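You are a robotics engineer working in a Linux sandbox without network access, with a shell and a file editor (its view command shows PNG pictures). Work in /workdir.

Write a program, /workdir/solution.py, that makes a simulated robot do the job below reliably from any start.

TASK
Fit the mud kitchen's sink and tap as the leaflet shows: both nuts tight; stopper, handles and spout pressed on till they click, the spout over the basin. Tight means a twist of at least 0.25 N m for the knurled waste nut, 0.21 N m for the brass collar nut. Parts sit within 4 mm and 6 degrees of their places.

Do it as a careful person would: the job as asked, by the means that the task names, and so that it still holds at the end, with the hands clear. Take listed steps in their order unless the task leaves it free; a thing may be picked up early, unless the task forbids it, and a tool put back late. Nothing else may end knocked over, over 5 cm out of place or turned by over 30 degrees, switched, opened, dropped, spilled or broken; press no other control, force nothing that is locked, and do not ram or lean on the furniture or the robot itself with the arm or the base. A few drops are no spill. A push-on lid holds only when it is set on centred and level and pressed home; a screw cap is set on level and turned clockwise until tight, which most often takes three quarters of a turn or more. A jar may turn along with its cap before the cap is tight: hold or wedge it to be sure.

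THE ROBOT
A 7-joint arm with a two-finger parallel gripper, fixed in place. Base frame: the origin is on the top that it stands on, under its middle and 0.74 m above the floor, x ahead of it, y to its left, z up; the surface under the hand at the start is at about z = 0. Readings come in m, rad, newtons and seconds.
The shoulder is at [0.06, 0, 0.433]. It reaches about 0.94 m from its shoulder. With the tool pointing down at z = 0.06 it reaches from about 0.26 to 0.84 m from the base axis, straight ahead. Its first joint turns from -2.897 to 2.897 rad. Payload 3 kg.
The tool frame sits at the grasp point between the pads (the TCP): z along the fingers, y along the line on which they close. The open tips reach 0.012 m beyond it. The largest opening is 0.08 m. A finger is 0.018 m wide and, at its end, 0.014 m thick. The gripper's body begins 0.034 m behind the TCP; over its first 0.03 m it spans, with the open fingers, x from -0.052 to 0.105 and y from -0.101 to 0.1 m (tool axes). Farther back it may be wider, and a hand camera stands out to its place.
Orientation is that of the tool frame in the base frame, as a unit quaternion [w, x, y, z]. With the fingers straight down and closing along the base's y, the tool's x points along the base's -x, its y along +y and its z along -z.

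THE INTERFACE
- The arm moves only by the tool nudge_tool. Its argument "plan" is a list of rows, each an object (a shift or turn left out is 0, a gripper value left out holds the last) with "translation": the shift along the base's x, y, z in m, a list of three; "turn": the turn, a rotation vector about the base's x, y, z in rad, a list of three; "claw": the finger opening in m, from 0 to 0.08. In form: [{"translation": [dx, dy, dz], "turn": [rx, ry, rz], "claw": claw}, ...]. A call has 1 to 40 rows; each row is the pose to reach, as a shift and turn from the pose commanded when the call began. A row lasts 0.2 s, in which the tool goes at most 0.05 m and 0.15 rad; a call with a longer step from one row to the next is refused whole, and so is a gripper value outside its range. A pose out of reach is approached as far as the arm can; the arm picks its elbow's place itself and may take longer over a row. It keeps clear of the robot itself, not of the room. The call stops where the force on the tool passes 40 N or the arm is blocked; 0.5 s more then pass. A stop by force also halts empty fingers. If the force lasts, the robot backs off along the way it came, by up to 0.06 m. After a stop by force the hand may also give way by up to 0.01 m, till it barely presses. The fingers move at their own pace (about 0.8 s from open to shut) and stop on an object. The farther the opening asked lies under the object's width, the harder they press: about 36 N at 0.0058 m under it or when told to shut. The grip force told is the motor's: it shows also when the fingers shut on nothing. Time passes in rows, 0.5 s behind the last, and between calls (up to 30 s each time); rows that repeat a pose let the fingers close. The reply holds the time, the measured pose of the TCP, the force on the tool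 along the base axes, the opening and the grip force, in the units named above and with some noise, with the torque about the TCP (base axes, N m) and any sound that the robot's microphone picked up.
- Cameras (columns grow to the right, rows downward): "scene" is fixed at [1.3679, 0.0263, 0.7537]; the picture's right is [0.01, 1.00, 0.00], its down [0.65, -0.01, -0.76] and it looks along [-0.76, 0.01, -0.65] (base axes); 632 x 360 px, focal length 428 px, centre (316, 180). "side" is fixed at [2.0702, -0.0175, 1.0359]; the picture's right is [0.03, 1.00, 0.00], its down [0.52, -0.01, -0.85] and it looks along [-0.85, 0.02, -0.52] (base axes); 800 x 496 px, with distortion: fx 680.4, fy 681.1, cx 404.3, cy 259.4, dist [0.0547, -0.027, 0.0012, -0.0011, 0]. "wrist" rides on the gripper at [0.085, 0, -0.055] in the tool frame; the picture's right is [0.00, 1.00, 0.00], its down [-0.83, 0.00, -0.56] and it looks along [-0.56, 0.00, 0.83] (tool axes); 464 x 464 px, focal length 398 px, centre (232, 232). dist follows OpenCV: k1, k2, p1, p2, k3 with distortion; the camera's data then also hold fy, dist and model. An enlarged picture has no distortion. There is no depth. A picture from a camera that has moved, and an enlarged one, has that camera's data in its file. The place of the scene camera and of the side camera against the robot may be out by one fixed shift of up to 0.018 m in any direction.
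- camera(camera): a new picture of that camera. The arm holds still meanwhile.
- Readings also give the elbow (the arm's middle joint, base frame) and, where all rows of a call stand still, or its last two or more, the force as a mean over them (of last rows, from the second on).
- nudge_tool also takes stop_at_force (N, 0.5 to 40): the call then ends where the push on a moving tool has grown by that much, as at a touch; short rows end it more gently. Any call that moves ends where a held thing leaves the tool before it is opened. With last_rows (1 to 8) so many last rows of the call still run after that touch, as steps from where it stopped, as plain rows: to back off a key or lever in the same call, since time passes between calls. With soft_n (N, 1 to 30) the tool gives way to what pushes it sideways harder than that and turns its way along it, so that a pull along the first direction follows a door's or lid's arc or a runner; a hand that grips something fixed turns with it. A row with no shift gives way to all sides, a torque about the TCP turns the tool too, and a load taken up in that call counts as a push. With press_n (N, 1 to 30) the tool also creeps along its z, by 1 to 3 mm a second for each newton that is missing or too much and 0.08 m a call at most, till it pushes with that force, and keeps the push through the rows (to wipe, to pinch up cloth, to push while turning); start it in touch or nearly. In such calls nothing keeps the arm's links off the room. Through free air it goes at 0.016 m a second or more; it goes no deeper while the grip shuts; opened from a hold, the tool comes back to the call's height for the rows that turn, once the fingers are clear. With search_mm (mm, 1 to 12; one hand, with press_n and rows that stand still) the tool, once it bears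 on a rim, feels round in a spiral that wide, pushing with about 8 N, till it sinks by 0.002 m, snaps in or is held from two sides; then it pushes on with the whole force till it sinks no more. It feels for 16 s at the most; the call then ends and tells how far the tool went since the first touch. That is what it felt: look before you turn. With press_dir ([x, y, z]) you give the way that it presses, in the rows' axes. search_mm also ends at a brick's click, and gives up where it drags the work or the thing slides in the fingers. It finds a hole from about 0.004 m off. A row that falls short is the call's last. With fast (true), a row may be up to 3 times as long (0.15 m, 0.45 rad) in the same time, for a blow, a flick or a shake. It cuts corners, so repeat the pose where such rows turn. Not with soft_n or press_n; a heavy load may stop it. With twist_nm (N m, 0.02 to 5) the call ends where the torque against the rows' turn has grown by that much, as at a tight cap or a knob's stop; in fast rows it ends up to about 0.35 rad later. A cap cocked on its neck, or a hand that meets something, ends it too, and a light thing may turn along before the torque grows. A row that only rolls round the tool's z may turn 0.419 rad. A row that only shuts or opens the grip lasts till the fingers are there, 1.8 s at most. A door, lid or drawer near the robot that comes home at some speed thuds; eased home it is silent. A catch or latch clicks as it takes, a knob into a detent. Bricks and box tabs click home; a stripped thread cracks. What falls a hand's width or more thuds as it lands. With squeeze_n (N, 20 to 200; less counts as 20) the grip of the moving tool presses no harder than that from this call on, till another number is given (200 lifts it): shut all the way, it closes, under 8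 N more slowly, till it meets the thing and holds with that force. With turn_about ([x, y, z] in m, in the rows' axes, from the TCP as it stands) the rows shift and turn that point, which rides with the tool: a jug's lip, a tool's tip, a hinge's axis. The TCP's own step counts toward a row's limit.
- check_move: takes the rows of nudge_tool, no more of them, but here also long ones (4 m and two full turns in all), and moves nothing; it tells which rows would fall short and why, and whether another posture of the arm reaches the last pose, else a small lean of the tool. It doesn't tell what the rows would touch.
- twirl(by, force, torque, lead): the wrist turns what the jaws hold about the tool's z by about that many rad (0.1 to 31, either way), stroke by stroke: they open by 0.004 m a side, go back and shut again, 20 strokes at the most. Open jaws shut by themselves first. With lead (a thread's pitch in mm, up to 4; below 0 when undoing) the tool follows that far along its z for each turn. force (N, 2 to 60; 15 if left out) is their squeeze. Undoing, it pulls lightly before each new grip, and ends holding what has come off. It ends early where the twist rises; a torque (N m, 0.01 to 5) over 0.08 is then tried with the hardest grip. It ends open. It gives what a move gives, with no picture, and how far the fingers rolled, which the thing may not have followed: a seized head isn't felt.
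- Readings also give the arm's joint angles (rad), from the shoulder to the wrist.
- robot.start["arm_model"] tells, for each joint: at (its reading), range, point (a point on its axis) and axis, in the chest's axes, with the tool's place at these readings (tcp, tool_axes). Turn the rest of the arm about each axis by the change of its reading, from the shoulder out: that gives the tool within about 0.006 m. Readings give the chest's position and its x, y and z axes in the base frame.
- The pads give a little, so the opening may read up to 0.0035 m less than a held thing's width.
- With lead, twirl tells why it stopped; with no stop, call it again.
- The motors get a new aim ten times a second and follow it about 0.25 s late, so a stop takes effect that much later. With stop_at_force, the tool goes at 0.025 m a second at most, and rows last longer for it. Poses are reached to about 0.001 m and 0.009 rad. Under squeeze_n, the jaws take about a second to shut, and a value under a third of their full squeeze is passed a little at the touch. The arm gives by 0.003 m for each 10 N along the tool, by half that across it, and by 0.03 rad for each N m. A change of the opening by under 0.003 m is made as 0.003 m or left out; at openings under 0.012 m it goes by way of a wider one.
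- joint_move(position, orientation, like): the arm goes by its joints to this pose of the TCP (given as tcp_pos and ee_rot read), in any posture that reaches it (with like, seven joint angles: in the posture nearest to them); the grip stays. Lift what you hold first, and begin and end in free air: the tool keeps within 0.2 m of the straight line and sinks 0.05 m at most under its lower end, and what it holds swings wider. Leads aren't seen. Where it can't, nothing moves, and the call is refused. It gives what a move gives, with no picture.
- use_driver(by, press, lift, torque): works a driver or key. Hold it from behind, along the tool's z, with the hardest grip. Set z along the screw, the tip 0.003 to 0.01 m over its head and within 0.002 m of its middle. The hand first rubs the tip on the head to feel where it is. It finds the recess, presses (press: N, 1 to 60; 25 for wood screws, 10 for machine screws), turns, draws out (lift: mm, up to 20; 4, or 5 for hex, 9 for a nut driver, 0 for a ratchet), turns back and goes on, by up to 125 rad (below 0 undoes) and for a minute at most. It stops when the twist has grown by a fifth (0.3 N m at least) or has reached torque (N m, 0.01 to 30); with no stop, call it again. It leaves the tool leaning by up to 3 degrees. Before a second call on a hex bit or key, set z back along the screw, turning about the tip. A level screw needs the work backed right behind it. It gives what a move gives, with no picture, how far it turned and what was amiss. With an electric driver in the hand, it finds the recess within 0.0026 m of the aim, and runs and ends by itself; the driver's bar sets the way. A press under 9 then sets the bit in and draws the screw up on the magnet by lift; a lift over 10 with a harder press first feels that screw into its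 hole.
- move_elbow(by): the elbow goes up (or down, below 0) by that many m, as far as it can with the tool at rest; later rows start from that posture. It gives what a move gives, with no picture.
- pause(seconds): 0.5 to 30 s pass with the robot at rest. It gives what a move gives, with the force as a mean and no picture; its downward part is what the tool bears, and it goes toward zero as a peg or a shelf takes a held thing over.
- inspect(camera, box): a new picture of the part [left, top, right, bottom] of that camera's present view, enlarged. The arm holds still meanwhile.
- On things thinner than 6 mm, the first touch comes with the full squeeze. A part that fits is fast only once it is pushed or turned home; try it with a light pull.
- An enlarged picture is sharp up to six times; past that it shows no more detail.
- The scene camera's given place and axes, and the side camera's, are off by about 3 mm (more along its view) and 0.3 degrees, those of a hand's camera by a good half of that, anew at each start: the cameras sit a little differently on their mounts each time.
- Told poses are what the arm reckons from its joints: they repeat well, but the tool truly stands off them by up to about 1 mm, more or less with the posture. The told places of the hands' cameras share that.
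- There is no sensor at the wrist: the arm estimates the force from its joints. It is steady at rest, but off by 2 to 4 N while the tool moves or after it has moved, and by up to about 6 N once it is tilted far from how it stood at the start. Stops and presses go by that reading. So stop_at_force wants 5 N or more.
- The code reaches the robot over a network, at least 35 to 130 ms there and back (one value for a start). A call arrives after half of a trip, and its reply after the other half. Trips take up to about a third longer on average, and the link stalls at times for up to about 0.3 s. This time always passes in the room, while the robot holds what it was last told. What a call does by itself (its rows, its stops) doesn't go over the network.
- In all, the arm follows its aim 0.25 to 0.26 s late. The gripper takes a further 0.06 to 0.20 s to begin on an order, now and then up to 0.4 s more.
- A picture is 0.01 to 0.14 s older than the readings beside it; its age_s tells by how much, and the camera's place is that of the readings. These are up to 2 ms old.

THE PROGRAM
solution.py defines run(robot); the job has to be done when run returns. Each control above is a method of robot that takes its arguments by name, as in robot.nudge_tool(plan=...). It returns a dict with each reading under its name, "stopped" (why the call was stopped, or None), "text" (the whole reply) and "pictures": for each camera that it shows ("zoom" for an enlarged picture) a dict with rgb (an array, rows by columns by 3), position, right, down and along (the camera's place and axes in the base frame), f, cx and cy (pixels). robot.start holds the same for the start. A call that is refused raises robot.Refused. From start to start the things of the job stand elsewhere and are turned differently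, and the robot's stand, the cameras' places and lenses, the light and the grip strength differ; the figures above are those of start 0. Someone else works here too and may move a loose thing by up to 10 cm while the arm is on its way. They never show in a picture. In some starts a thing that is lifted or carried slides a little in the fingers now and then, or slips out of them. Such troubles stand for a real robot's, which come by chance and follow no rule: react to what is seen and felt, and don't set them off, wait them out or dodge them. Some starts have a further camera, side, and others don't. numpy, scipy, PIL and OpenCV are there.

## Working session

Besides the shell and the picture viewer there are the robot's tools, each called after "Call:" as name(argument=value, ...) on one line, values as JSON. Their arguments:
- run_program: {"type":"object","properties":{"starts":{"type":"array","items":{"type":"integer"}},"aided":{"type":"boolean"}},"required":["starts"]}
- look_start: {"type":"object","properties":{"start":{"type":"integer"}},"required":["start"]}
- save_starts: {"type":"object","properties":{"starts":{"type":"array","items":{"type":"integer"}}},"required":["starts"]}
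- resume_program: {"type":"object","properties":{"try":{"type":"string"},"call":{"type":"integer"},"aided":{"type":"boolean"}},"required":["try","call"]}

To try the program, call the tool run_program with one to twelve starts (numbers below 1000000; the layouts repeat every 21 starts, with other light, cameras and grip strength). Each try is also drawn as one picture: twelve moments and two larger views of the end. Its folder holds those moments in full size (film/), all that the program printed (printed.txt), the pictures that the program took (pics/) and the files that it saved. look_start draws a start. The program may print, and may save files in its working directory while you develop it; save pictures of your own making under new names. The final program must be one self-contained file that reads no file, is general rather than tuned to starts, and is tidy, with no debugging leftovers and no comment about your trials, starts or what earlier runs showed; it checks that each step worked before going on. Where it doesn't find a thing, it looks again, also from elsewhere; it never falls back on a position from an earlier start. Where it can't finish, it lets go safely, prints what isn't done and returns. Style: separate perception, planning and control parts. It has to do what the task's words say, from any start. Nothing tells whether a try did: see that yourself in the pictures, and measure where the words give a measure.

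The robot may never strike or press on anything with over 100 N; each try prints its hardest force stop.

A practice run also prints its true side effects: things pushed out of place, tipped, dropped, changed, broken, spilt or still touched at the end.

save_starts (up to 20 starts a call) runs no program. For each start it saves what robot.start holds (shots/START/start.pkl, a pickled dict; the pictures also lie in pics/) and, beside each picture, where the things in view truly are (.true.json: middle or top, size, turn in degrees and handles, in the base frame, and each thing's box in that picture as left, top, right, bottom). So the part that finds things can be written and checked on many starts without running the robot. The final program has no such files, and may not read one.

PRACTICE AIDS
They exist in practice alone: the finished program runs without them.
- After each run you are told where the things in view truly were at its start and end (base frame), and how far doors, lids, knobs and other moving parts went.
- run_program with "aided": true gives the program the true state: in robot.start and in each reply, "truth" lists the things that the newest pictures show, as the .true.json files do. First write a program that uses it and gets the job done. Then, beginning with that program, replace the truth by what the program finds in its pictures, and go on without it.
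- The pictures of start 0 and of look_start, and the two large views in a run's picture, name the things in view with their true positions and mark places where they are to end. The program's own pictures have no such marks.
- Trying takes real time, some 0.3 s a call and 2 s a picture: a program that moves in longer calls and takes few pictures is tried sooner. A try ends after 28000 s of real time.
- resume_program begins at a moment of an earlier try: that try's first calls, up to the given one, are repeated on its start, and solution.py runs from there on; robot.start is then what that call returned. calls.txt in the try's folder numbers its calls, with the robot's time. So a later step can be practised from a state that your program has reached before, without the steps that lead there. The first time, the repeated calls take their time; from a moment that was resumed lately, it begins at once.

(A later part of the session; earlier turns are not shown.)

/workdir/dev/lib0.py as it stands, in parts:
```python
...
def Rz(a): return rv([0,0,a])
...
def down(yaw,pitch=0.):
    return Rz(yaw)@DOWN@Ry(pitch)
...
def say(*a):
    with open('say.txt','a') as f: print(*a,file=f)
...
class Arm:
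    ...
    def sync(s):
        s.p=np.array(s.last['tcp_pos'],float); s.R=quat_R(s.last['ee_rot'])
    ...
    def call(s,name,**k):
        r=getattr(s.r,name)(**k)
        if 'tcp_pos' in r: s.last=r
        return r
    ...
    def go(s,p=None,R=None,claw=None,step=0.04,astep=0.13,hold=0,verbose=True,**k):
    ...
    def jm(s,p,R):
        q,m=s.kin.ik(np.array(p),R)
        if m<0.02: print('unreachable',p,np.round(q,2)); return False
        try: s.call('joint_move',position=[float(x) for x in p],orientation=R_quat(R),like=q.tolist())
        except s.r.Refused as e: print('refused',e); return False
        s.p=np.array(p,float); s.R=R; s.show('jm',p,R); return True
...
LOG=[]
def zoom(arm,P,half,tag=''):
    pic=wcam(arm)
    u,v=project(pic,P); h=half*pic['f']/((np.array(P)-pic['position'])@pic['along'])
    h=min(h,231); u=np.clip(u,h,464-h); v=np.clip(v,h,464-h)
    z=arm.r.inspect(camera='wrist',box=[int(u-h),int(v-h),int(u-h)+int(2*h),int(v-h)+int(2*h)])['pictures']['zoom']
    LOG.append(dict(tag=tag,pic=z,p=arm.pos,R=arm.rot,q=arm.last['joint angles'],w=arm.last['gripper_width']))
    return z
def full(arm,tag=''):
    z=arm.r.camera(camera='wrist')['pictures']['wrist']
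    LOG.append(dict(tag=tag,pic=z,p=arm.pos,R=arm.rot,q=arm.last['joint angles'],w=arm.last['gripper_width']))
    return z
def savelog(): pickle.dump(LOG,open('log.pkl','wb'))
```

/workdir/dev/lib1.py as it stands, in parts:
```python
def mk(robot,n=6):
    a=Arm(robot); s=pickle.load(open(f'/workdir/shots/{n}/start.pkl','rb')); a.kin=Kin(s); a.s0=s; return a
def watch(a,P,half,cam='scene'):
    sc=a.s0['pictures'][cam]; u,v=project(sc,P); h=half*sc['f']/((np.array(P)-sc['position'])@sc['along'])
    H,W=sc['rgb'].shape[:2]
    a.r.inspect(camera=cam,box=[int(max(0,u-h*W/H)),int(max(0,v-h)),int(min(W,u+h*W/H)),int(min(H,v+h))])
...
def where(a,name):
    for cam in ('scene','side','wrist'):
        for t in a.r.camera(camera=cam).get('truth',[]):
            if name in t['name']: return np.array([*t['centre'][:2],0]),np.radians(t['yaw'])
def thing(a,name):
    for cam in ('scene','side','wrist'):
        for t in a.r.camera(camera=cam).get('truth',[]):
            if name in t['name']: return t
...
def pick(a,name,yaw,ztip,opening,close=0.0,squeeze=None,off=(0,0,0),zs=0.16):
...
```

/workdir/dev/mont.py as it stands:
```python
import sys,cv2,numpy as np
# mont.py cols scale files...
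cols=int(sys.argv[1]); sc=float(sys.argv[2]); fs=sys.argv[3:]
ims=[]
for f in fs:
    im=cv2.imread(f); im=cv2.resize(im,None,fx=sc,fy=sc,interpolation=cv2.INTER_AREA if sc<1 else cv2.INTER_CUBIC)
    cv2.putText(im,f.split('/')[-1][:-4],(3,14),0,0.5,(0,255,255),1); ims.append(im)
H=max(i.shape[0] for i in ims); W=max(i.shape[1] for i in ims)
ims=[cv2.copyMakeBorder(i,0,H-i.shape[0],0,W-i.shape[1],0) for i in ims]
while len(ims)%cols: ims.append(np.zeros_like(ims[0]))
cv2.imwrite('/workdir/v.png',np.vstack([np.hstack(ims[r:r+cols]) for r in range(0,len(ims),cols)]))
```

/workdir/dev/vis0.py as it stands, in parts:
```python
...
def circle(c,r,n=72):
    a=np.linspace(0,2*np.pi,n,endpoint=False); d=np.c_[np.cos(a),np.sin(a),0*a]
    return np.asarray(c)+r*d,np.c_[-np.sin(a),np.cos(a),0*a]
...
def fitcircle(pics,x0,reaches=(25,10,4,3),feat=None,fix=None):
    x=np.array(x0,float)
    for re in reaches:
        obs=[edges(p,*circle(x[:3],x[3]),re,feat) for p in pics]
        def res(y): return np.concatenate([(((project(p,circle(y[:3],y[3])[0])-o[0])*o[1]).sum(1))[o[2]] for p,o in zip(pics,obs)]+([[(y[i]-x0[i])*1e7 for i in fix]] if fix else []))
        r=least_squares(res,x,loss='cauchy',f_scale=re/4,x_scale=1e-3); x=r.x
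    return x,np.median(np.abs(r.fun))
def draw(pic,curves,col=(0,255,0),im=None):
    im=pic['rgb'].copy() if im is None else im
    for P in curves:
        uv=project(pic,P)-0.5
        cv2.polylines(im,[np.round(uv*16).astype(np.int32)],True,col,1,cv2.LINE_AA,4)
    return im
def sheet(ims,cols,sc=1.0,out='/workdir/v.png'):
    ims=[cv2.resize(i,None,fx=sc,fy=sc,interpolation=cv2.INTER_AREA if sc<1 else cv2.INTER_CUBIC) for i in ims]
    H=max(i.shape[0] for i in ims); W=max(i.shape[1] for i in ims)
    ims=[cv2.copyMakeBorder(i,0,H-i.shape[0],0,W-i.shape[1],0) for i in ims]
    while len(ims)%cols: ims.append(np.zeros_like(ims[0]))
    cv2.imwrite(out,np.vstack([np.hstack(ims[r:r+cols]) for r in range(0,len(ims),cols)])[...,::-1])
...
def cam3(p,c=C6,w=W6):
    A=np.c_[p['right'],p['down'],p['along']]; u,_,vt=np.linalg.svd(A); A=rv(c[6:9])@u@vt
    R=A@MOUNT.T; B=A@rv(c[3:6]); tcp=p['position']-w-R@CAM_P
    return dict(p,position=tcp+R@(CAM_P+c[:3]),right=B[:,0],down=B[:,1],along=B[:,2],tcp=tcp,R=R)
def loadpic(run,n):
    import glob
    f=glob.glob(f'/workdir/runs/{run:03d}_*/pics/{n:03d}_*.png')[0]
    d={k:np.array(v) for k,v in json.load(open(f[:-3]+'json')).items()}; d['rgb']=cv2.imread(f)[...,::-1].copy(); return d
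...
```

View /workdir/v.png

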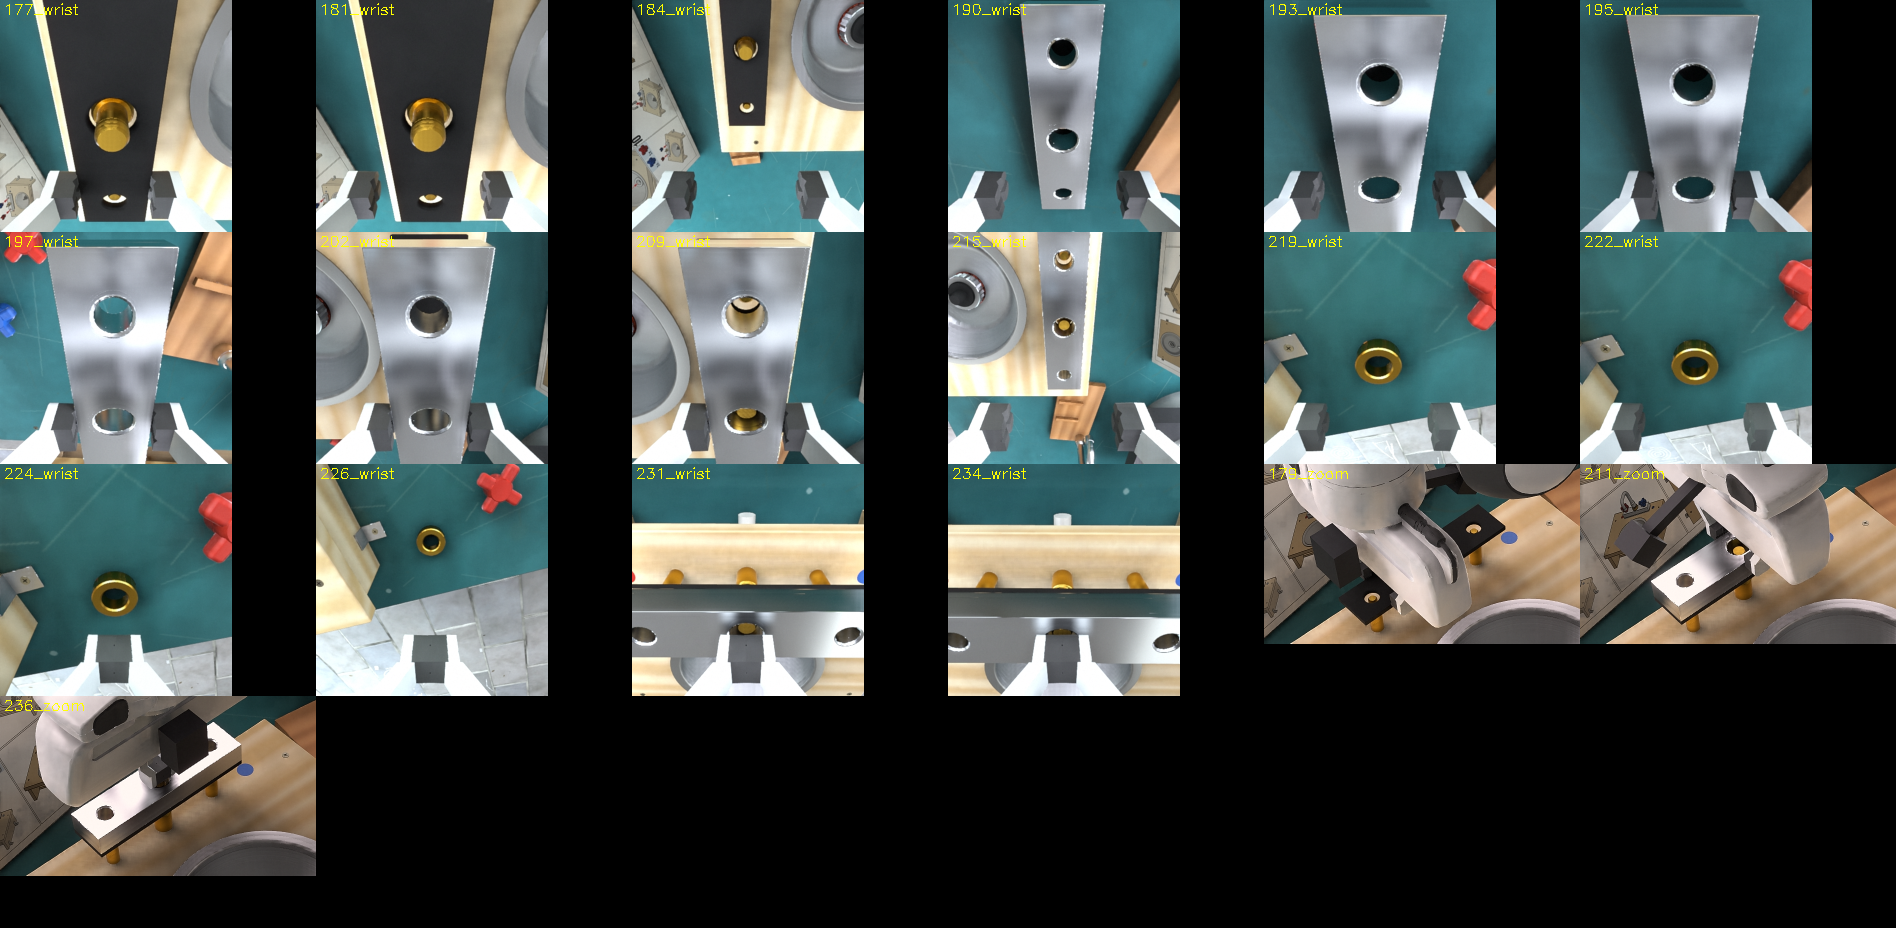

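```bash
cd /workdir/dev; cat > m6.py <<'EOF'
from vis0 import *
p=cam3(loadpic(21,177)); print(p['tcp'])
x,e=fitcircle([p],[0.2977,-0.3504,0.15,0.005],reaches=(8,4,3),fix=[2]); print('spigot',x*1e3,e)
for z in (0.1385,):
    x2,e=fitcircle([p],[0.2977,-0.3504,z,0.0105],reaches=(8,4,3),fix=[2]); print('hole',x2*1e3,e)
big=dict(p,rgb=cv2.resize(p['rgb'],None,fx=3,fy=3,interpolation=cv2.INTER_CUBIC),f=p['f']*3,cx=p['cx']*3,cy=p['cy']*3)
im=big['rgb'].copy()
im2=draw(big,[circle([0.2977,-0.3504,0.15],0.005)[0],circle([0.2977,-0.3504,0.134],0.009)[0],circle([0.2977,-0.4079,0.1335],0.003)[0]])
im2=draw(big,[circle([0.2977,-0.3504,0.1385],0.0099)[0],circle([0.2977,-0.4079,0.1378],0.007)[0]],(255,0,255),im2)
g=lambda i:(255*(i/255.)**0.6).astype(np.uint8)
sheet([g(im[500:1350,400:1000]),g(im2[500:1350,400:1000])],2)
EOF
python m6.py
```

```text
[ 0.29763087 -0.39312633  0.14492382]
spigot [ 297.3822631  -350.04524187  150.            4.86482075] 0.3173034635925637
hole [ 297.57711235 -350.64452998  138.5           9.97629552] 1.4650153423117698
```

View /workdir/v.png

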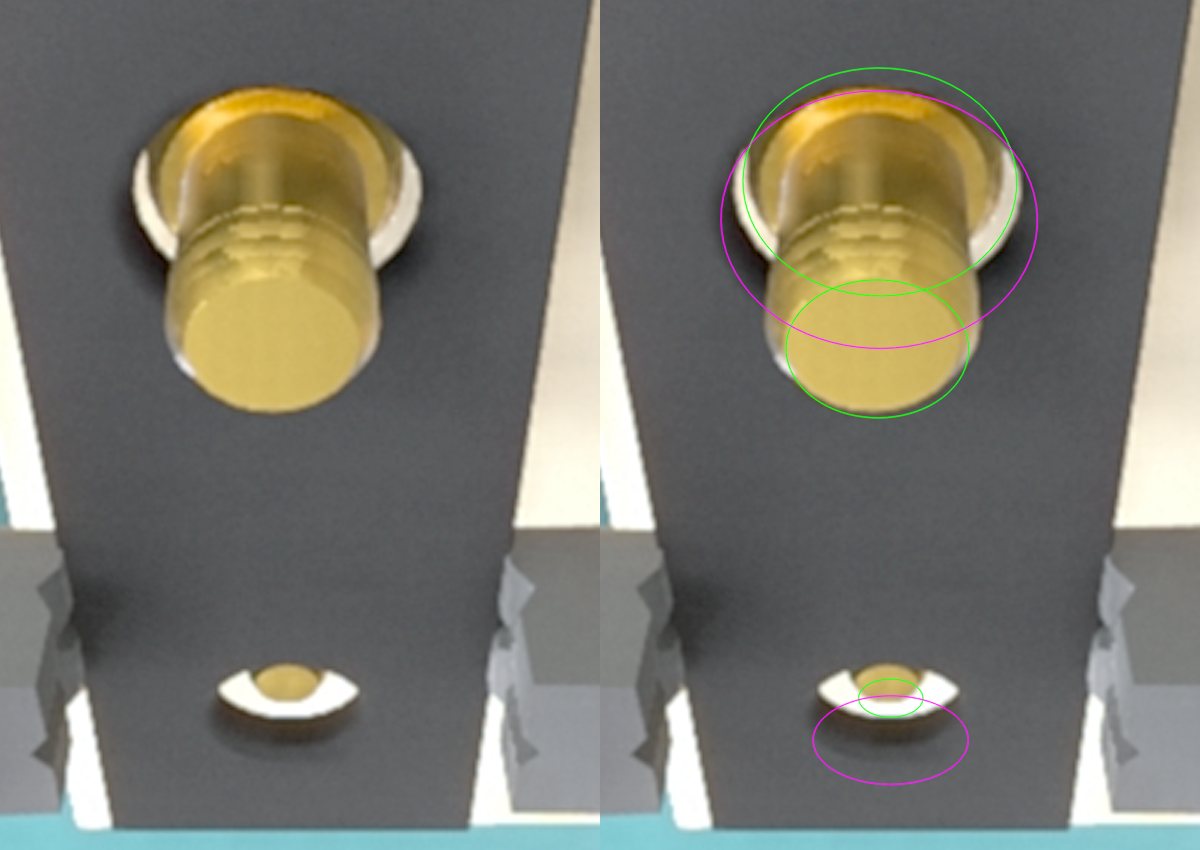

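```bash
cd /workdir; cat > dev/e1.py <<'EOF'
def servo(a,G,zs,q=False):
    G=np.array(G,float); c=np.zeros(3)
    for z in zs:
        a.go(G+Z*z+c,stop_at_force=6,verbose=False)
        e=a.pos-G
        if not q: say('   ',round(z,3),np.round(e*1e3,1),a.last['wrist_force'],a.last['stopped'] and 'STOP')
        if a.last['stopped']: return False
        c[:2]-=0.5*e[:2]
    return True
def run(robot):
    a=mk(robot)
    G=np.array([0.2974,-0.3925,0])
    a.go(G+Z*0.152)
    for d in [(0,0),(0.4,0),(-0.4,0),(0,0.4),(0,-0.4),(0.8,0),(-0.8,0),(0,0.8),(0,-0.8),(1.2,0),(-1.2,0),(0,1.2)]:
        g=G+np.r_[d,0]*1e-3
        servo(a,g,[0.150,0.148,0.147],True); p0=a.pos
        ok=servo(a,g,[0.141],True); say(d,np.round((p0-G)*1e3,1)[:2],np.round((a.pos-G)*1e3,1),ok,a.last['wrist_force'],a.last['moment'],thing(a,'gasket')['foot_top_z'])
        if d==(0,0): zoom(a,MID+Z*0.14,0.02)
        a.go(g+Z*0.152,step=0.004,verbose=False)
    savelog()
EOF
cat dev/lib0.py dev/lib1.py dev/e1.py > solution.py
```

```text
(no output)
```

Call:
resume_program(try="runs/019_start6", call=139, aided=true)

```text
start 6: the program ran to its end; ended at 283 s after 74 calls; force stops 0; side effects: sk gasket is still touched; picture: runs/022_start6/film.png
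truly, at the start (base frame, m): small steel basin middle [0.474, -0.654, 0.031], turned 86.0 degrees; red waste seal middle [0.289, -0.59, 0.018], turned 98.0 degrees; black tap gasket middle [0.292, -0.055, 0.023], turned 82.0 degrees; chrome tap bridge middle [0.396, 0.01, 0.01], turned 95.0 degrees; knurled waste nut middle [0.259, -0.696, 0.009], turned 88.0 degrees; black sink stopper middle [0.333, -0.673, 0.015], turned 124.0 degrees; brass collar nut middle [0.517, -0.129, 0.007], turned 101.0 degrees; red tap handle middle [0.483, -0.052, 0.013], turned 47.0 degrees; blue tap handle middle [0.524, 0.028, 0.013], turned 120.0 degrees; swan neck spout middle [0.252, 0.01, 0.069], turned -8.0 degrees; leaflet middle [0.065, -0.417, 0.133], turned 100.0 degrees; ribbed seal rest middle [0.289, -0.59, 0.008], turned 98.0 degrees
truly, at the end (base frame, m): small steel basin middle [0.434, -0.349, 0.067], turned -2.0 degrees; red waste seal middle [0.434, -0.35, 0.041], turned -13.0 degrees; black tap gasket middle [0.298, -0.348, 0.144], turned 90.0 degrees; chrome tap bridge middle [0.396, 0.01, 0.01], turned 95.0 degrees; knurled waste nut middle [0.434, -0.35, 0.052], turned 130.0 degrees; black sink stopper middle [0.434, -0.35, 0.069], turned -164.0 degrees; brass collar nut middle [0.517, -0.129, 0.007], turned 101.0 degrees; red tap handle middle [0.483, -0.052, 0.013], turned 47.0 degrees; blue tap handle middle [0.524, 0.028, 0.013], turned 120.0 degrees; swan neck spout middle [0.252, 0.011, 0.069], turned -9.0 degrees; leaflet middle [0.065, -0.417, 0.133], turned 100.0 degrees; ribbed seal rest middle [0.289, -0.59, 0.008], turned 98.0 degrees; tap parts board middle [0.273, -0.032, 0.015], turned 81.0 degrees
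```

```bash
cd /workdir; d=$(ls -d runs/* | tail -1); cut -c1-200 $d/say.txt; python dev/mont.py 1 1.5 $d/pics/*zoom.png
```

```text
go [ 297.7 -392.1  151.2] e [ 0.3  0.4 -0.8] r [ 3 -3  0] F [2.2, 1.2, 0.9] M [-0.27, 0.2, 0.08] w 0.037 31.0
(0, 0) [0.5 0.5] [  0.3   0.  145.1] False [0.0, 0.3, -2.8] [-0.29, -0.04, 0.13] [0.132, 0.14]
(0.4, 0) [-0.3  0. ] [ -0.3  -0.3 144. ] False [2.4, 1.7, 1.7] [-0.21, 0.15, 0.12] [0.131, 0.141]
(-0.4, 0) [-0.5  0.3] [-2.000e-01  1.000e-01  1.439e+02] False [1.5, 1.3, 1.0] [-0.2, 0.09, 0.04] [0.13, 0.14]
(0, 0.4) [0.4 0.8] [1.000e-01 2.000e-01 1.437e+02] False [2.1, -0.1, 0.4] [-0.06, 0.03, 0.08] [0.13, 0.14]
(0, -0.4) [-0.3 -0.3] [  0.2  -0.5 143.5] False [2.3, 0.5, 1.3] [-0.08, 0.18, 0.09] [0.13, 0.141]
(0.8, 0) [0.8 0.3] [9.000e-01 1.000e-01 1.442e+02] False [1.3, -0.5, 1.3] [-0.11, 0.07, 0.06] [0.131, 0.141]
(-0.8, 0) [-1.   0.2] [ -0.4  -0.2 143.7] False [1.9, 0.8, 2.2] [-0.03, 0.12, 0.11] [0.13, 0.141]
(0, 0.8) [-0.7  1.1] [-1.000e-01  6.000e-01  1.439e+02] False [0.8, -0.1, 0.2] [-0.29, -0.09, 0.04] [0.13, 0.141]
(0, -0.8) [-0.3 -1.4] [  0.2  -0.5 143.6] False [1.9, 0.6, 1.8] [-0.08, 0.07, 0.06] [0.13, 0.141]
(1.2, 0) [0.7 0.8] [  0.4  -0.3 143.5] False [1.4, 0.0, 0.6] [-0.12, 0.08, 0.11] [0.13, 0.141]
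(-1.2, 0) [-1.8  0.2] [-7.000e-01 -1.000e-01  1.435e+02] False [2.8, 0.8, 3.2] [-0.01, 0.11, -0.02] [0.13, 0.141]
(0, 1.2) [0.4 0.8] [ -0.4   0.6 144.1] False [1.8, 0.0, 1.2] [-0.15, 0.03, 0.0] [0.13, 0.142]
```

View /workdir/v.png

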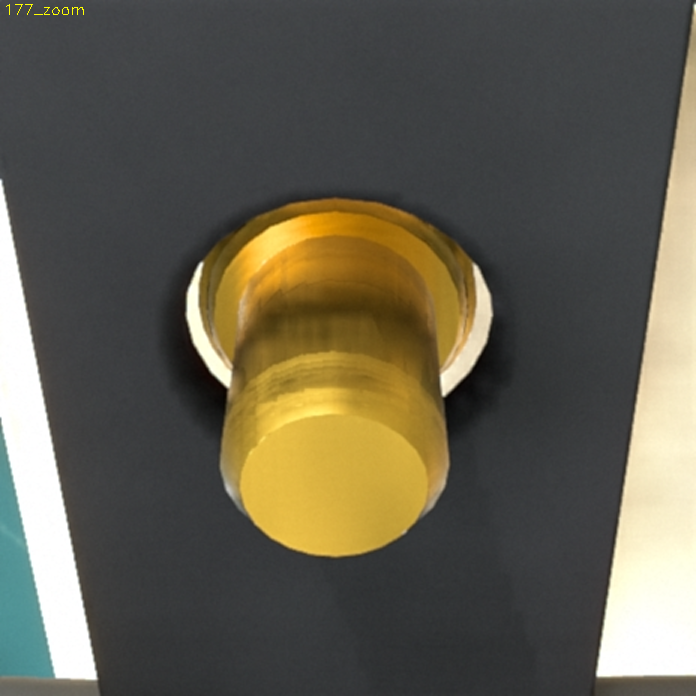

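```bash
cd /workdir; sed -n 139,158p runs/021_start6/calls.txt | tr '\n' ';'; cat > dev/e1.py <<'EOF'
def run(robot):
    a=mk(robot)
    a.go(MID+Z*0.22,down(0.),claw=0.04); a.go(MID+Z*0.16,hold=2)
    for z in np.arange(0.152,0.117,-0.002):
        r=a.go(MID+Z*z,hold=1,stop_at_force=30,verbose=False); t=thing(a,'gasket'); say(round(z*1e3),np.round(a.pos*1e3,1),r['wrist_force'],t['foot_top_z'],t['centre'],r['stopped'])
    full(a,'pushed'); watch(a,MID+Z*0.13,0.08)
    a.go(a.p+Z*0.1); full(a,'after')
    savelog()
EOF
cat dev/lib0.py dev/lib1.py dev/e1.py > solution.py
```

```text
139 227.7 s nudge_tool;140 228.5 s nudge_tool;141 229.3 s nudge_tool;142 230.0 s nudge_tool;143 230.8 s nudge_tool;144 231.6 s nudge_tool;145 232.6 s nudge_tool;146 232.7 s camera;147 232.7 s camera;148 232.8 s inspect;149 234.8 s nudge_tool;150 234.8 s camera;151 234.9 s camera;152 236.0 s nudge_tool;153 236.1 s camera;154 236.1 s camera;155 236.2 s camera;156 236.2 s camera;157 239.3 s joint_move;158 240.7 s nudge_tool;
```

Call:
resume_program(try="runs/021_start6", call=152, aided=true)

```text
start 6: the program ran to its end; ended at 260 s after 42 calls; force stops 0; side effects: none; picture: runs/023_start6/film.png
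truly, at the start (base frame, m): small steel basin middle [0.474, -0.654, 0.031], turned 86.0 degrees; red waste seal middle [0.289, -0.59, 0.018], turned 98.0 degrees; black tap gasket middle [0.292, -0.055, 0.023], turned 82.0 degrees; chrome tap bridge middle [0.396, 0.01, 0.01], turned 95.0 degrees; knurled waste nut middle [0.259, -0.696, 0.009], turned 88.0 degrees; black sink stopper middle [0.333, -0.673, 0.015], turned 124.0 degrees; brass collar nut middle [0.517, -0.129, 0.007], turned 101.0 degrees; red tap handle middle [0.483, -0.052, 0.013], turned 47.0 degrees; blue tap handle middle [0.524, 0.028, 0.013], turned 120.0 degrees; swan neck spout middle [0.252, 0.01, 0.069], turned -8.0 degrees; leaflet middle [0.065, -0.417, 0.133], turned 100.0 degrees; ribbed seal rest middle [0.289, -0.59, 0.008], turned 98.0 degrees
truly, at the end (base frame, m): small steel basin middle [0.434, -0.349, 0.067], turned -2.0 degrees; red waste seal middle [0.434, -0.35, 0.041], turned -13.0 degrees; black tap gasket middle [0.298, -0.351, 0.104], turned 90.0 degrees; chrome tap bridge middle [0.396, 0.01, 0.01], turned 95.0 degrees; knurled waste nut middle [0.434, -0.35, 0.052], turned 130.0 degrees; black sink stopper middle [0.434, -0.35, 0.069], turned -164.0 degrees; brass collar nut middle [0.517, -0.129, 0.007], turned 101.0 degrees; red tap handle middle [0.483, -0.052, 0.013], turned 47.0 degrees; blue tap handle middle [0.524, 0.028, 0.013], turned 120.0 degrees; swan neck spout middle [0.252, 0.011, 0.069], turned -9.0 degrees; leaflet middle [0.065, -0.417, 0.133], turned 100.0 degrees; ribbed seal rest middle [0.289, -0.59, 0.008], turned 98.0 degrees; tap parts board middle [0.273, -0.032, 0.015], turned 81.0 degrees
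```

```bash
cd /workdir; d=$(ls -d runs/* | tail -1); cut -c1-200 $d/say.txt; python dev/mont.py 3 0.8 $d/pics/*wrist.png $d/pics/*zoom.png
```

```text
go [ 298.  -350.4  220. ] e [0.3 0.  0. ] r [-4  4  2] F [0.8, 0.5, 1.5] M [-0.13, -0.04, 0.01] w 0.04 0.1
go [ 297.6 -350.2  159.5] e [-0.1  0.2 -0.5] r [-4  4 -2] F [1.6, 0.0, 1.1] M [-0.01, 0.26, 0.03] w 0.04 0.1
152 [ 297.7 -349.9  151.5] [1.7, 1.2, 1.1] [0.133, 0.139] [0.298, -0.35, 0.136] None
150 [ 297.9 -350.1  150.5] [1.2, 1.4, 3.9] [0.133, 0.139] [0.298, -0.35, 0.136] None
148 [ 297.9 -350.1  150.1] [0.7, 3.3, 10.2] [0.133, 0.138] [0.298, -0.35, 0.136] None
146 [ 297.9 -350.   148.7] [0.5, 3.8, 10.8] [0.131, 0.137] [0.298, -0.351, 0.134] None
144 [ 298.  -350.2  146.6] [0.6, 3.5, 10.7] [0.129, 0.134] [0.298, -0.351, 0.132] None
142 [ 298.2 -350.3  144.8] [0.2, 3.1, 11.2] [0.127, 0.133] [0.298, -0.351, 0.13] None
140 [ 298.1 -350.2  142.5] [0.8, 3.6, 11.5] [0.125, 0.131] [0.298, -0.351, 0.128] None
138 [ 297.6 -350.2  140.3] [0.9, 3.3, 11.4] [0.123, 0.129] [0.298, -0.351, 0.126] None
136 [ 297.7 -350.2  138.8] [1.7, 3.5, 11.3] [0.121, 0.127] [0.298, -0.351, 0.124] None
134 [ 297.8 -350.   136.8] [1.7, 3.8, 10.6] [0.119, 0.125] [0.298, -0.351, 0.122] None
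132 [ 297.6 -350.2  135. ] [1.8, 3.5, 10.6] [0.117, 0.123] [0.298, -0.351, 0.12] None
130 [ 297.7 -350.2  132.6] [1.5, 2.5, 9.7] [0.11, 0.123] [0.298, -0.351, 0.117] None
128 [ 298.  -350.1  131. ] [1.0, 4.2, 12.0] [0.106, 0.123] [0.298, -0.351, 0.114] None
126 [ 298.2 -349.9  127.9] [1.5, 4.0, 8.6] [0.102, 0.12] [0.298, -0.351, 0.111] None
124 [ 298.  -350.2  126.9] [0.6, 4.6, 10.6] [0.101, 0.119] [0.298, -0.351, 0.11] None
122 [ 297.9 -349.8  124.3] [0.3, 4.1, 9.8] [0.099, 0.116] [0.298, -0.351, 0.107] None
120 [ 298.  -350.1  122.6] [-0.7, 5.0, 10.9] [0.097, 0.115] [0.298, -0.351, 0.106] None
118 [ 298.2 -350.   120.6] [-0.4, 4.7, 9.5] [0.095, 0.112] [0.298, -0.351, 0.103] None
go [ 297.5 -350.7  217.9] e [-0.2 -0.3 -0.1] r [-4  2 -2] F [2.0, 0.9, 1.5] M [-0.15, 0.05, -0.07] w 0.04 0.0
```

View /workdir/v.png

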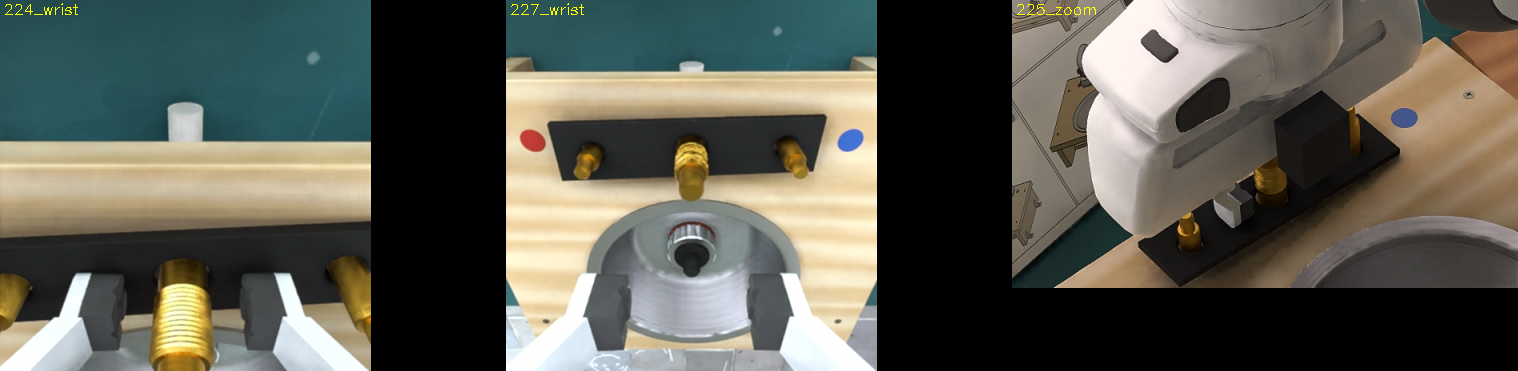

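```bash
cd /workdir; tail -3 runs/023_start6/calls.txt; cat > dev/e1.py <<'EOF'
def brief(r): return [l for l in r['text'].split('\n') if l.split(':')[0] not in ('joint angles','elbow','chest position','chest axes','wrist_force')]
def servo(a,G,zs,f=7):
    G=np.array(G,float); c=np.zeros(3)
    for z in zs:
        a.go(G+Z*z+c,stop_at_force=f,verbose=False)
        e=a.pos-G; say('   ',round(z,3),np.round(e*1e3,1),a.last['wrist_force'],a.last['stopped'] and 'STOP')
        if a.last['stopped']: return False
        c[:2]-=0.5*e[:2]
    return True
def run(robot):
    a=mk(robot)
    for s,yaw in ((1,-np.pi/2),(-1,-np.pi/2)):
        P=MID+[0,0.034*s,0]
        a.go(P+Z*0.2,down(yaw),claw=0.004); a.go(P+Z*0.135,step=0.02,stop_at_force=10)
        a.go(P+Z*0.10,step=0.003,stop_at_force=28); say(thing(a,'gasket')); watch(a,MID+Z*0.13,0.08); a.go(P+Z*0.2)
    P,yaw=where(a,'bridge')
    pick(a,'bridge',yaw,0.011,0.06)
    R=Rz(np.pi/2-yaw)@a.R
    a.go(a.p+Z*0.06); a.go(MID+Z*0.22,R)
    a.go(MID+Z*0.188,hold=1); full(a,'b hover'); t=thing(a,'bridge'); say(t)
    servo(a,MID+[0,0.0006,0],np.arange(0.178,0.11,-0.01)); full(a,'b down'); say(thing(a,'bridge'),thing(a,'gasket')); watch(a,MID+Z*0.13,0.08)
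    a.go(claw=0.055,hold=4); say(thing(a,'bridge'))
    a.go(a.p+Z*0.1); full(a,'b after')
    pick(a,'collar',-np.pi/2,0.002,0.055)
    a.go(a.p+Z*0.06); a.go(MID+Z*0.22,down(0.))
    a.go(MID+Z*0.175,hold=1); full(a,'c hover'); say(thing(a,'collar'))
    servo(a,MID,np.arange(0.168,0.11,-0.006)); full(a,'c down'); say(thing(a,'collar')); watch(a,MID+Z*0.13,0.08)
    for i in range(3):
        r=a.call('twirl',by=25,force=15,torque=0.3,lead=1.5); say(*brief(r)); say(thing(a,'collar')); full(a,'tw')
        if r['stopped']: break
    a.sync(); a.go(a.p+Z*0.1)
    for yaw in (0,np.pi/2):
        a.jm([0.85,0.03,0.42],down(yaw,-0.0)); watch(a,a.pos+Z*0.05,0.11); LOG.append(dict(p=a.pos,R=a.rot))
    savelog()
EOF
cat dev/lib0.py dev/lib1.py dev/e1.py > solution.py; python - <<'EOF'
import pickle
s=pickle.load(open('/workdir/shots/6/start.pkl','rb'))
for k,p in s['pictures'].items(): print(k,p['position'],p['along'])
EOF
```

```text
192 259.1 s inspect
193 260.3 s nudge_tool
194 260.3 s camera
scene [ 0.8712 -0.7449  0.9001] [-0.426   0.3912 -0.8158]
wrist [ 0.2444 -0.3572  0.4371] [ 5.615e-01 -6.000e-04 -8.275e-01]
side [0.714  0.3221 0.7835] [-0.3045 -0.6382 -0.7071]
```

```bash
cd /workdir; python - <<'EOF'
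s=open('dev/e1.py').read()
i=s.index("    for yaw in (0,np.pi/2):")
s=s[:i]+"""    sc=a.s0['pictures']['side']; P=np.array([0.53,-0.03,0.42]); v=P+Z*0.04-sc['position']; v/=np.linalg.norm(v); z=-Z+v*v[2]; z/=np.linalg.norm(z)
    a.go(a.p+Z*0.1); a.go(claw=0.05)
    for R in (np.c_[v,np.cross(z,v),z],np.c_[np.cross(-v,z),-v,z]):
        a.jm(P,R); watch(a,P-z*0.06,0.10,'side'); LOG.append(dict(p=a.pos,R=a.rot))
    savelog()
"""
open('dev/e1.py','w').write(s)
EOF
cat dev/lib0.py dev/lib1.py dev/e1.py > solution.py
```

```text
(no output)
```

Call:
resume_program(try="runs/023_start6", call=193, aided=true)

```text
start 6: the program ran to its end; ended at 498 s after 87 calls; force stops 0; side effects: none; picture: runs/024_start6/film.png
truly, at the start (base frame, m): small steel basin middle [0.474, -0.654, 0.031], turned 86.0 degrees; red waste seal middle [0.289, -0.59, 0.018], turned 98.0 degrees; black tap gasket middle [0.292, -0.055, 0.023], turned 82.0 degrees; chrome tap bridge middle [0.396, 0.01, 0.01], turned 95.0 degrees; knurled waste nut middle [0.259, -0.696, 0.009], turned 88.0 degrees; black sink stopper middle [0.333, -0.673, 0.015], turned 124.0 degrees; brass collar nut middle [0.517, -0.129, 0.007], turned 101.0 degrees; red tap handle middle [0.483, -0.052, 0.013], turned 47.0 degrees; blue tap handle middle [0.524, 0.028, 0.013], turned 120.0 degrees; swan neck spout middle [0.252, 0.01, 0.069], turned -8.0 degrees; leaflet middle [0.065, -0.417, 0.133], turned 100.0 degrees; ribbed seal rest middle [0.289, -0.59, 0.008], turned 98.0 degrees
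truly, at the end (base frame, m): small steel basin middle [0.434, -0.349, 0.067], turned -2.0 degrees; red waste seal middle [0.434, -0.35, 0.041], turned -13.0 degrees; black tap gasket middle [0.298, -0.351, 0.097], turned 90.0 degrees; chrome tap bridge middle [0.299, -0.35, 0.109], turned 90.0 degrees; knurled waste nut middle [0.434, -0.35, 0.052], turned 130.0 degrees; black sink stopper middle [0.434, -0.35, 0.069], turned -164.0 degrees; brass collar nut middle [0.298, -0.35, 0.126], turned -169.0 degrees; red tap handle middle [0.483, -0.052, 0.013], turned 47.0 degrees; blue tap handle middle [0.524, 0.028, 0.013], turned 120.0 degrees; swan neck spout middle [0.252, 0.011, 0.069], turned -9.0 degrees
```

```bash
cd /workdir; d=$(ls -d runs/* | tail -1); cut -c1-330 $d/say.txt | grep -v '^jm'; python dev/mont.py 6 0.5 $d/pics/*wrist.png $d/pics/*zoom.png
```

```text
go [ 297.5 -315.4  199.8] e [-0.2  1.  -0.2] r [-3 -6  0] F [0.7, 0.5, 1.0] M [-0.14, -0.03, -0.01] w 0.0037 0.1
go [ 298.  -316.3  134.6] e [ 0.3  0.1 -0.4] r [-1 -4  3] F [1.4, 0.5, 0.7] M [-0.22, 0.0, 0.14] w 0.0037 0.1
go [ 298.3 -315.8  114.1] e [ 0.6  0.6 14.1] r [-1 -4  3] F [0.7, 2.2, 2.2] M [-0.29, -0.07, 0.12] w 0.0037 0.1 stopped in row 11: the force on the tool changed by as much as was asked; the commanded pose now lies on the r
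{'name': 'black tap gasket', 'centre': [0.298, -0.351, 0.1], 'size': [0.16, 0.038, 0.005], 'yaw': 90.0, 'tilt': 2, 'foot_top_z': [0.094, 0.106]}
go [ 297.5 -315.8  201.3] e [-0.2  0.6  1.3] r [0 0 0] F [2.4, -0.4, 1.8] M [-0.13, 0.18, -0.04] w 0.0037 0.0
go [ 296.9 -384.5  200.5] e [-0.8 -0.1  0.5] r [6 3 6] F [2.7, 1.7, 1.2] M [-0.29, 0.26, -0.03] w 0.0037 0.1
go [ 297.2 -384.5  135.7] e [-0.5 -0.1  0.7] r [3 3 6] F [0.5, 0.5, 1.6] M [-0.09, -0.06, 0.16] w 0.0037 0.0
go [ 297.2 -384.9  111.2] e [-0.5 -0.5 11.2] r [4 1 6] F [1.9, 0.5, 3.6] M [-0.08, 0.1, 0.01] w 0.0037 0.0 stopped in row 12: the force on the tool changed by as much as was asked; the commanded pose now lies on the r
{'name': 'black tap gasket', 'centre': [0.298, -0.351, 0.096], 'size': [0.16, 0.038, 0.005], 'yaw': 90.0, 'tilt': 0, 'foot_top_z': [0.094, 0.099]}
go [ 297.6 -384.2  199.4] e [-0.1  0.2 -0.6] r [-3  3  0] F [0.6, 1.5, 0.4] M [-0.1, -0.06, -0.12] w 0.0037 0.1
go [396.1   9.8  22.9] e [ 0.1 -0.2 -0.1] r [-2  4  3] F [0.2, 1.2, 1.9] M [-0.03, -0.07, 0.09] w 0.0603 0.1
go [396.1  10.1  22.9] e [ 0.1  0.1 -0.1] r [-2  4  3] F [1.1, 1.8, 2.2] M [-0.48, 0.04, 0.13] w 0.0377 31.3
go [395.8   9.3 159.9] e [-0.2 -0.7 -0.1] r [-2  4  3] F [2.8, 0.4, -2.0] M [-0.22, 0.15, 0.09] w 0.0377 30.4
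{'name': 'chrome tap bridge', 'centre': [0.396, 0.009, 0.147], 'size': [0.16, 0.038, 0.02], 'yaw': 95.0, 'tilt': 0, 'foot_top_z': [0.137, 0.157]}
go [396.1  10.  220.2] e [0.1 0.  0.2] r [-3  6  3] F [2.2, 1.7, -1.0] M [-0.23, 0.14, -0.07] w 0.0377 31.0
go [ 297.2 -350.7  219.6] e [-0.5 -0.3 -0.4] r [0 0 3] F [0.7, 1.6, 0.1] M [-0.32, 0.01, 0.07] w 0.0377 30.9
go [ 297.7 -350.4  187.6] e [ 0.   0.  -0.4] r [-1 -1  3] F [2.2, 1.2, 0.9] M [-0.19, 0.13, 0.05] w 0.0377 30.1
{'name': 'chrome tap bridge', 'centre': [0.298, -0.351, 0.175], 'size': [0.16, 0.038, 0.02], 'yaw': 90.0, 'tilt': 0, 'foot_top_z': [0.165, 0.185]}
    0.178 [ -0.6   0.3 178.2] [2.3, 0.8, -1.3] None
    0.168 [1.000e-01 3.000e-01 1.671e+02] [0.6, 0.5, 0.0] None
    0.158 [  0.3   0.  157.4] [1.7, 3.2, -0.1] None
    0.148 [0.000e+00 1.000e-01 1.484e+02] [2.4, 1.5, 0.9] None
    0.138 [ -0.7   0.2 137.9] [3.6, 1.9, 0.2] None
    0.128 [  0.9  -0.2 128. ] [1.0, 0.4, -1.1] None
    0.118 [ 7.000e-01 -1.000e-01  1.218e+02] [0.5, 1.1, 0.9] STOP
{'name': 'chrome tap bridge', 'centre': [0.299, -0.35, 0.109], 'size': [0.16, 0.038, 0.02], 'yaw': 90.0, 'tilt': 0, 'foot_top_z': [0.099, 0.119]} {'name': 'black tap gasket', 'centre': [0.298, -0.351, 0.097], 'size': [0.16, 0.038, 0.005], 'yaw': 90.0, 'tilt': 0, 'foot_top_z': [0.094, 0.099]}
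go [ 298.4 -350.   121.8] e [ 0.  -0.1  0. ] r [0 0 0] F [0.9, 0.3, 0.8] M [-0.05, -0.03, 0.1] w 0.0548 0.0
{'name': 'chrome tap bridge', 'centre': [0.299, -0.35, 0.109], 'size': [0.16, 0.038, 0.02], 'yaw': 90.0, 'tilt': 0, 'foot_top_z': [0.099, 0.119]}
go [ 298.  -350.   221.9] e [-0.4 -0.1  0.1] r [-1  1  0] F [2.0, -0.6, -0.1] M [-0.02, 0.13, 0.1] w 0.0548 0.1
go [ 517.  -128.9   14.2] e [0.  0.1 0.2] r [-3  0  0] F [1.6, 0.6, 1.8] M [-0.12, 0.08, 0.0] w 0.0548 0.1
go [ 516.9 -128.9   14.3] e [-0.1  0.1  0.3] r [-3  0  0] F [1.5, 0.7, 2.1] M [-0.14, 0.12, 0.02] w 0.0307 31.2
go [ 516.8 -129.2  159.7] e [-0.2 -0.2 -0.3] r [-3  0  0] F [1.2, 0.0, -1.6] M [-0.07, -0.08, 0.05] w 0.0307 31.1
{'name': 'brass collar nut', 'centre': [0.517, -0.129, 0.152], 'size': [0.032, 0.032, 0.013], 'yaw': 101.0, 'tilt': 0, 'foot_top_z': [0.146, 0.159]}
go [ 517.  -129.1  220.4] e [ 0.  -0.1  0.4] r [0 3 0] F [1.9, 0.8, 0.7] M [-0.2, 0.1, -0.07] w 0.0307 31.2
go [ 297.5 -351.2  219.9] e [-0.2 -0.8 -0.1] r [ 4  2 -4] F [2.6, 0.7, 0.3] M [-0.09, 0.17, 0.04] w 0.0307 31.4
go [ 297.3 -350.4  175. ] e [-0.4  0.   0. ] r [ 4  2 -4] F [1.8, 1.3, 1.1] M [-0.25, 0.13, 0.04] w 0.0307 30.7
{'name': 'brass collar nut', 'centre': [0.298, -0.35, 0.167], 'size': [0.032, 0.032, 0.013], 'yaw': -170.0, 'tilt': 0, 'foot_top_z': [0.16, 0.174]}
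    0.168 [ 0.000e+00 -1.000e-01  1.679e+02] [2.3, 2.2, 0.0] None
    0.162 [-1.000e-01  2.000e-01  1.616e+02] [1.2, 1.2, 0.5] None
    0.156 [ -0.2   0.  156.1] [1.1, 1.1, 0.7] None
    0.15 [ -0.2  -0.2 150.2] [1.4, 1.1, 1.6] None
    0.144 [ 2.000e-01 -1.000e-01  1.438e+02] [0.8, 1.3, 1.2] None
    0.138 [  0.2   0.3 142. ] [1.9, 1.1, 1.7] STOP
{'name': 'brass collar nut', 'centre': [0.298, -0.35, 0.135], 'size': [0.032, 0.032, 0.013], 'yaw': -168.0, 'tilt': 0, 'foot_top_z': [0.128, 0.141]}
clock: 397.0 tcp_pos: [0.2977, -0.3503, 0.1387] ee_rot: [0.002, 0.984, -0.176, 0.002] mean force: [1.47, 0.82, -0.73] moment: [-0.15, 0.1, 0.08] gripper_width: 0.0474 grasp_force: 0.0 fingers rolled: 19.199 strokes: 7
{'name': 'brass collar nut', 'centre': [0.298, -0.35, 0.13], 'size': [0.032, 0.032, 0.013], 'yaw': -178.0, 'tilt': 0, 'foot_top_z': [0.123, 0.136]}
clock: 459.7 tcp_pos: [0.2974, -0.35, 0.1348] ee_rot: [0.001, 0.983, -0.185, -0.003] mean force: [1.96, 0.05, 1.68] moment: [-0.03, 0.21, -0.04] gripper_width: 0.0451 grasp_force: 0.1 fingers rolled: 15.708 strokes: 6
{'name': 'brass collar nut', 'centre': [0.298, -0.35, 0.126], 'size': [0.032, 0.032, 0.013], 'yaw': 1.0, 'tilt': 0, 'foot_top_z': [0.12, 0.133]}
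clock: 485.5 tcp_pos: [0.2978, -0.3499, 0.1338] ee_rot: [0.0, 0.965, 0.264, -0.003] mean force: [0.77, 0.24, 1.63] moment: [-0.11, -0.03, -0.05] gripper_width: 0.0455 grasp_force: 0.0 fingers rolled: 2.601 strokes: 3 stopped: the twist at the wrist rose to the torque asked for
{'name': 'brass collar nut', 'centre': [0.298, -0.35, 0.126], 'size': [0.032, 0.032, 0.013], 'yaw': -169.0, 'tilt': 0, 'foot_top_z': [0.119, 0.132]}
go [ 298.1 -349.8  233.7] e [ 0.3  0.1 -0.1] r [0 0 0] F [1.4, 1.1, 0.9] M [-0.13, 0.02, 0.08] w 0.0455 0.0
go [ 297.4 -350.1  334.2] e [-0.4 -0.2  0.4] r [-2 -1  0] F [2.2, 0.9, -0.5] M [-0.19, 0.17, 0.12] w 0.0455 0.1
go [ 297.5 -350.1  334.2] e [-0.3 -0.2  0.4] r [0 0 0] F [2.2, 0.8, -0.6] M [-0.19, 0.16, 0.1] w 0.0496 0.1
```

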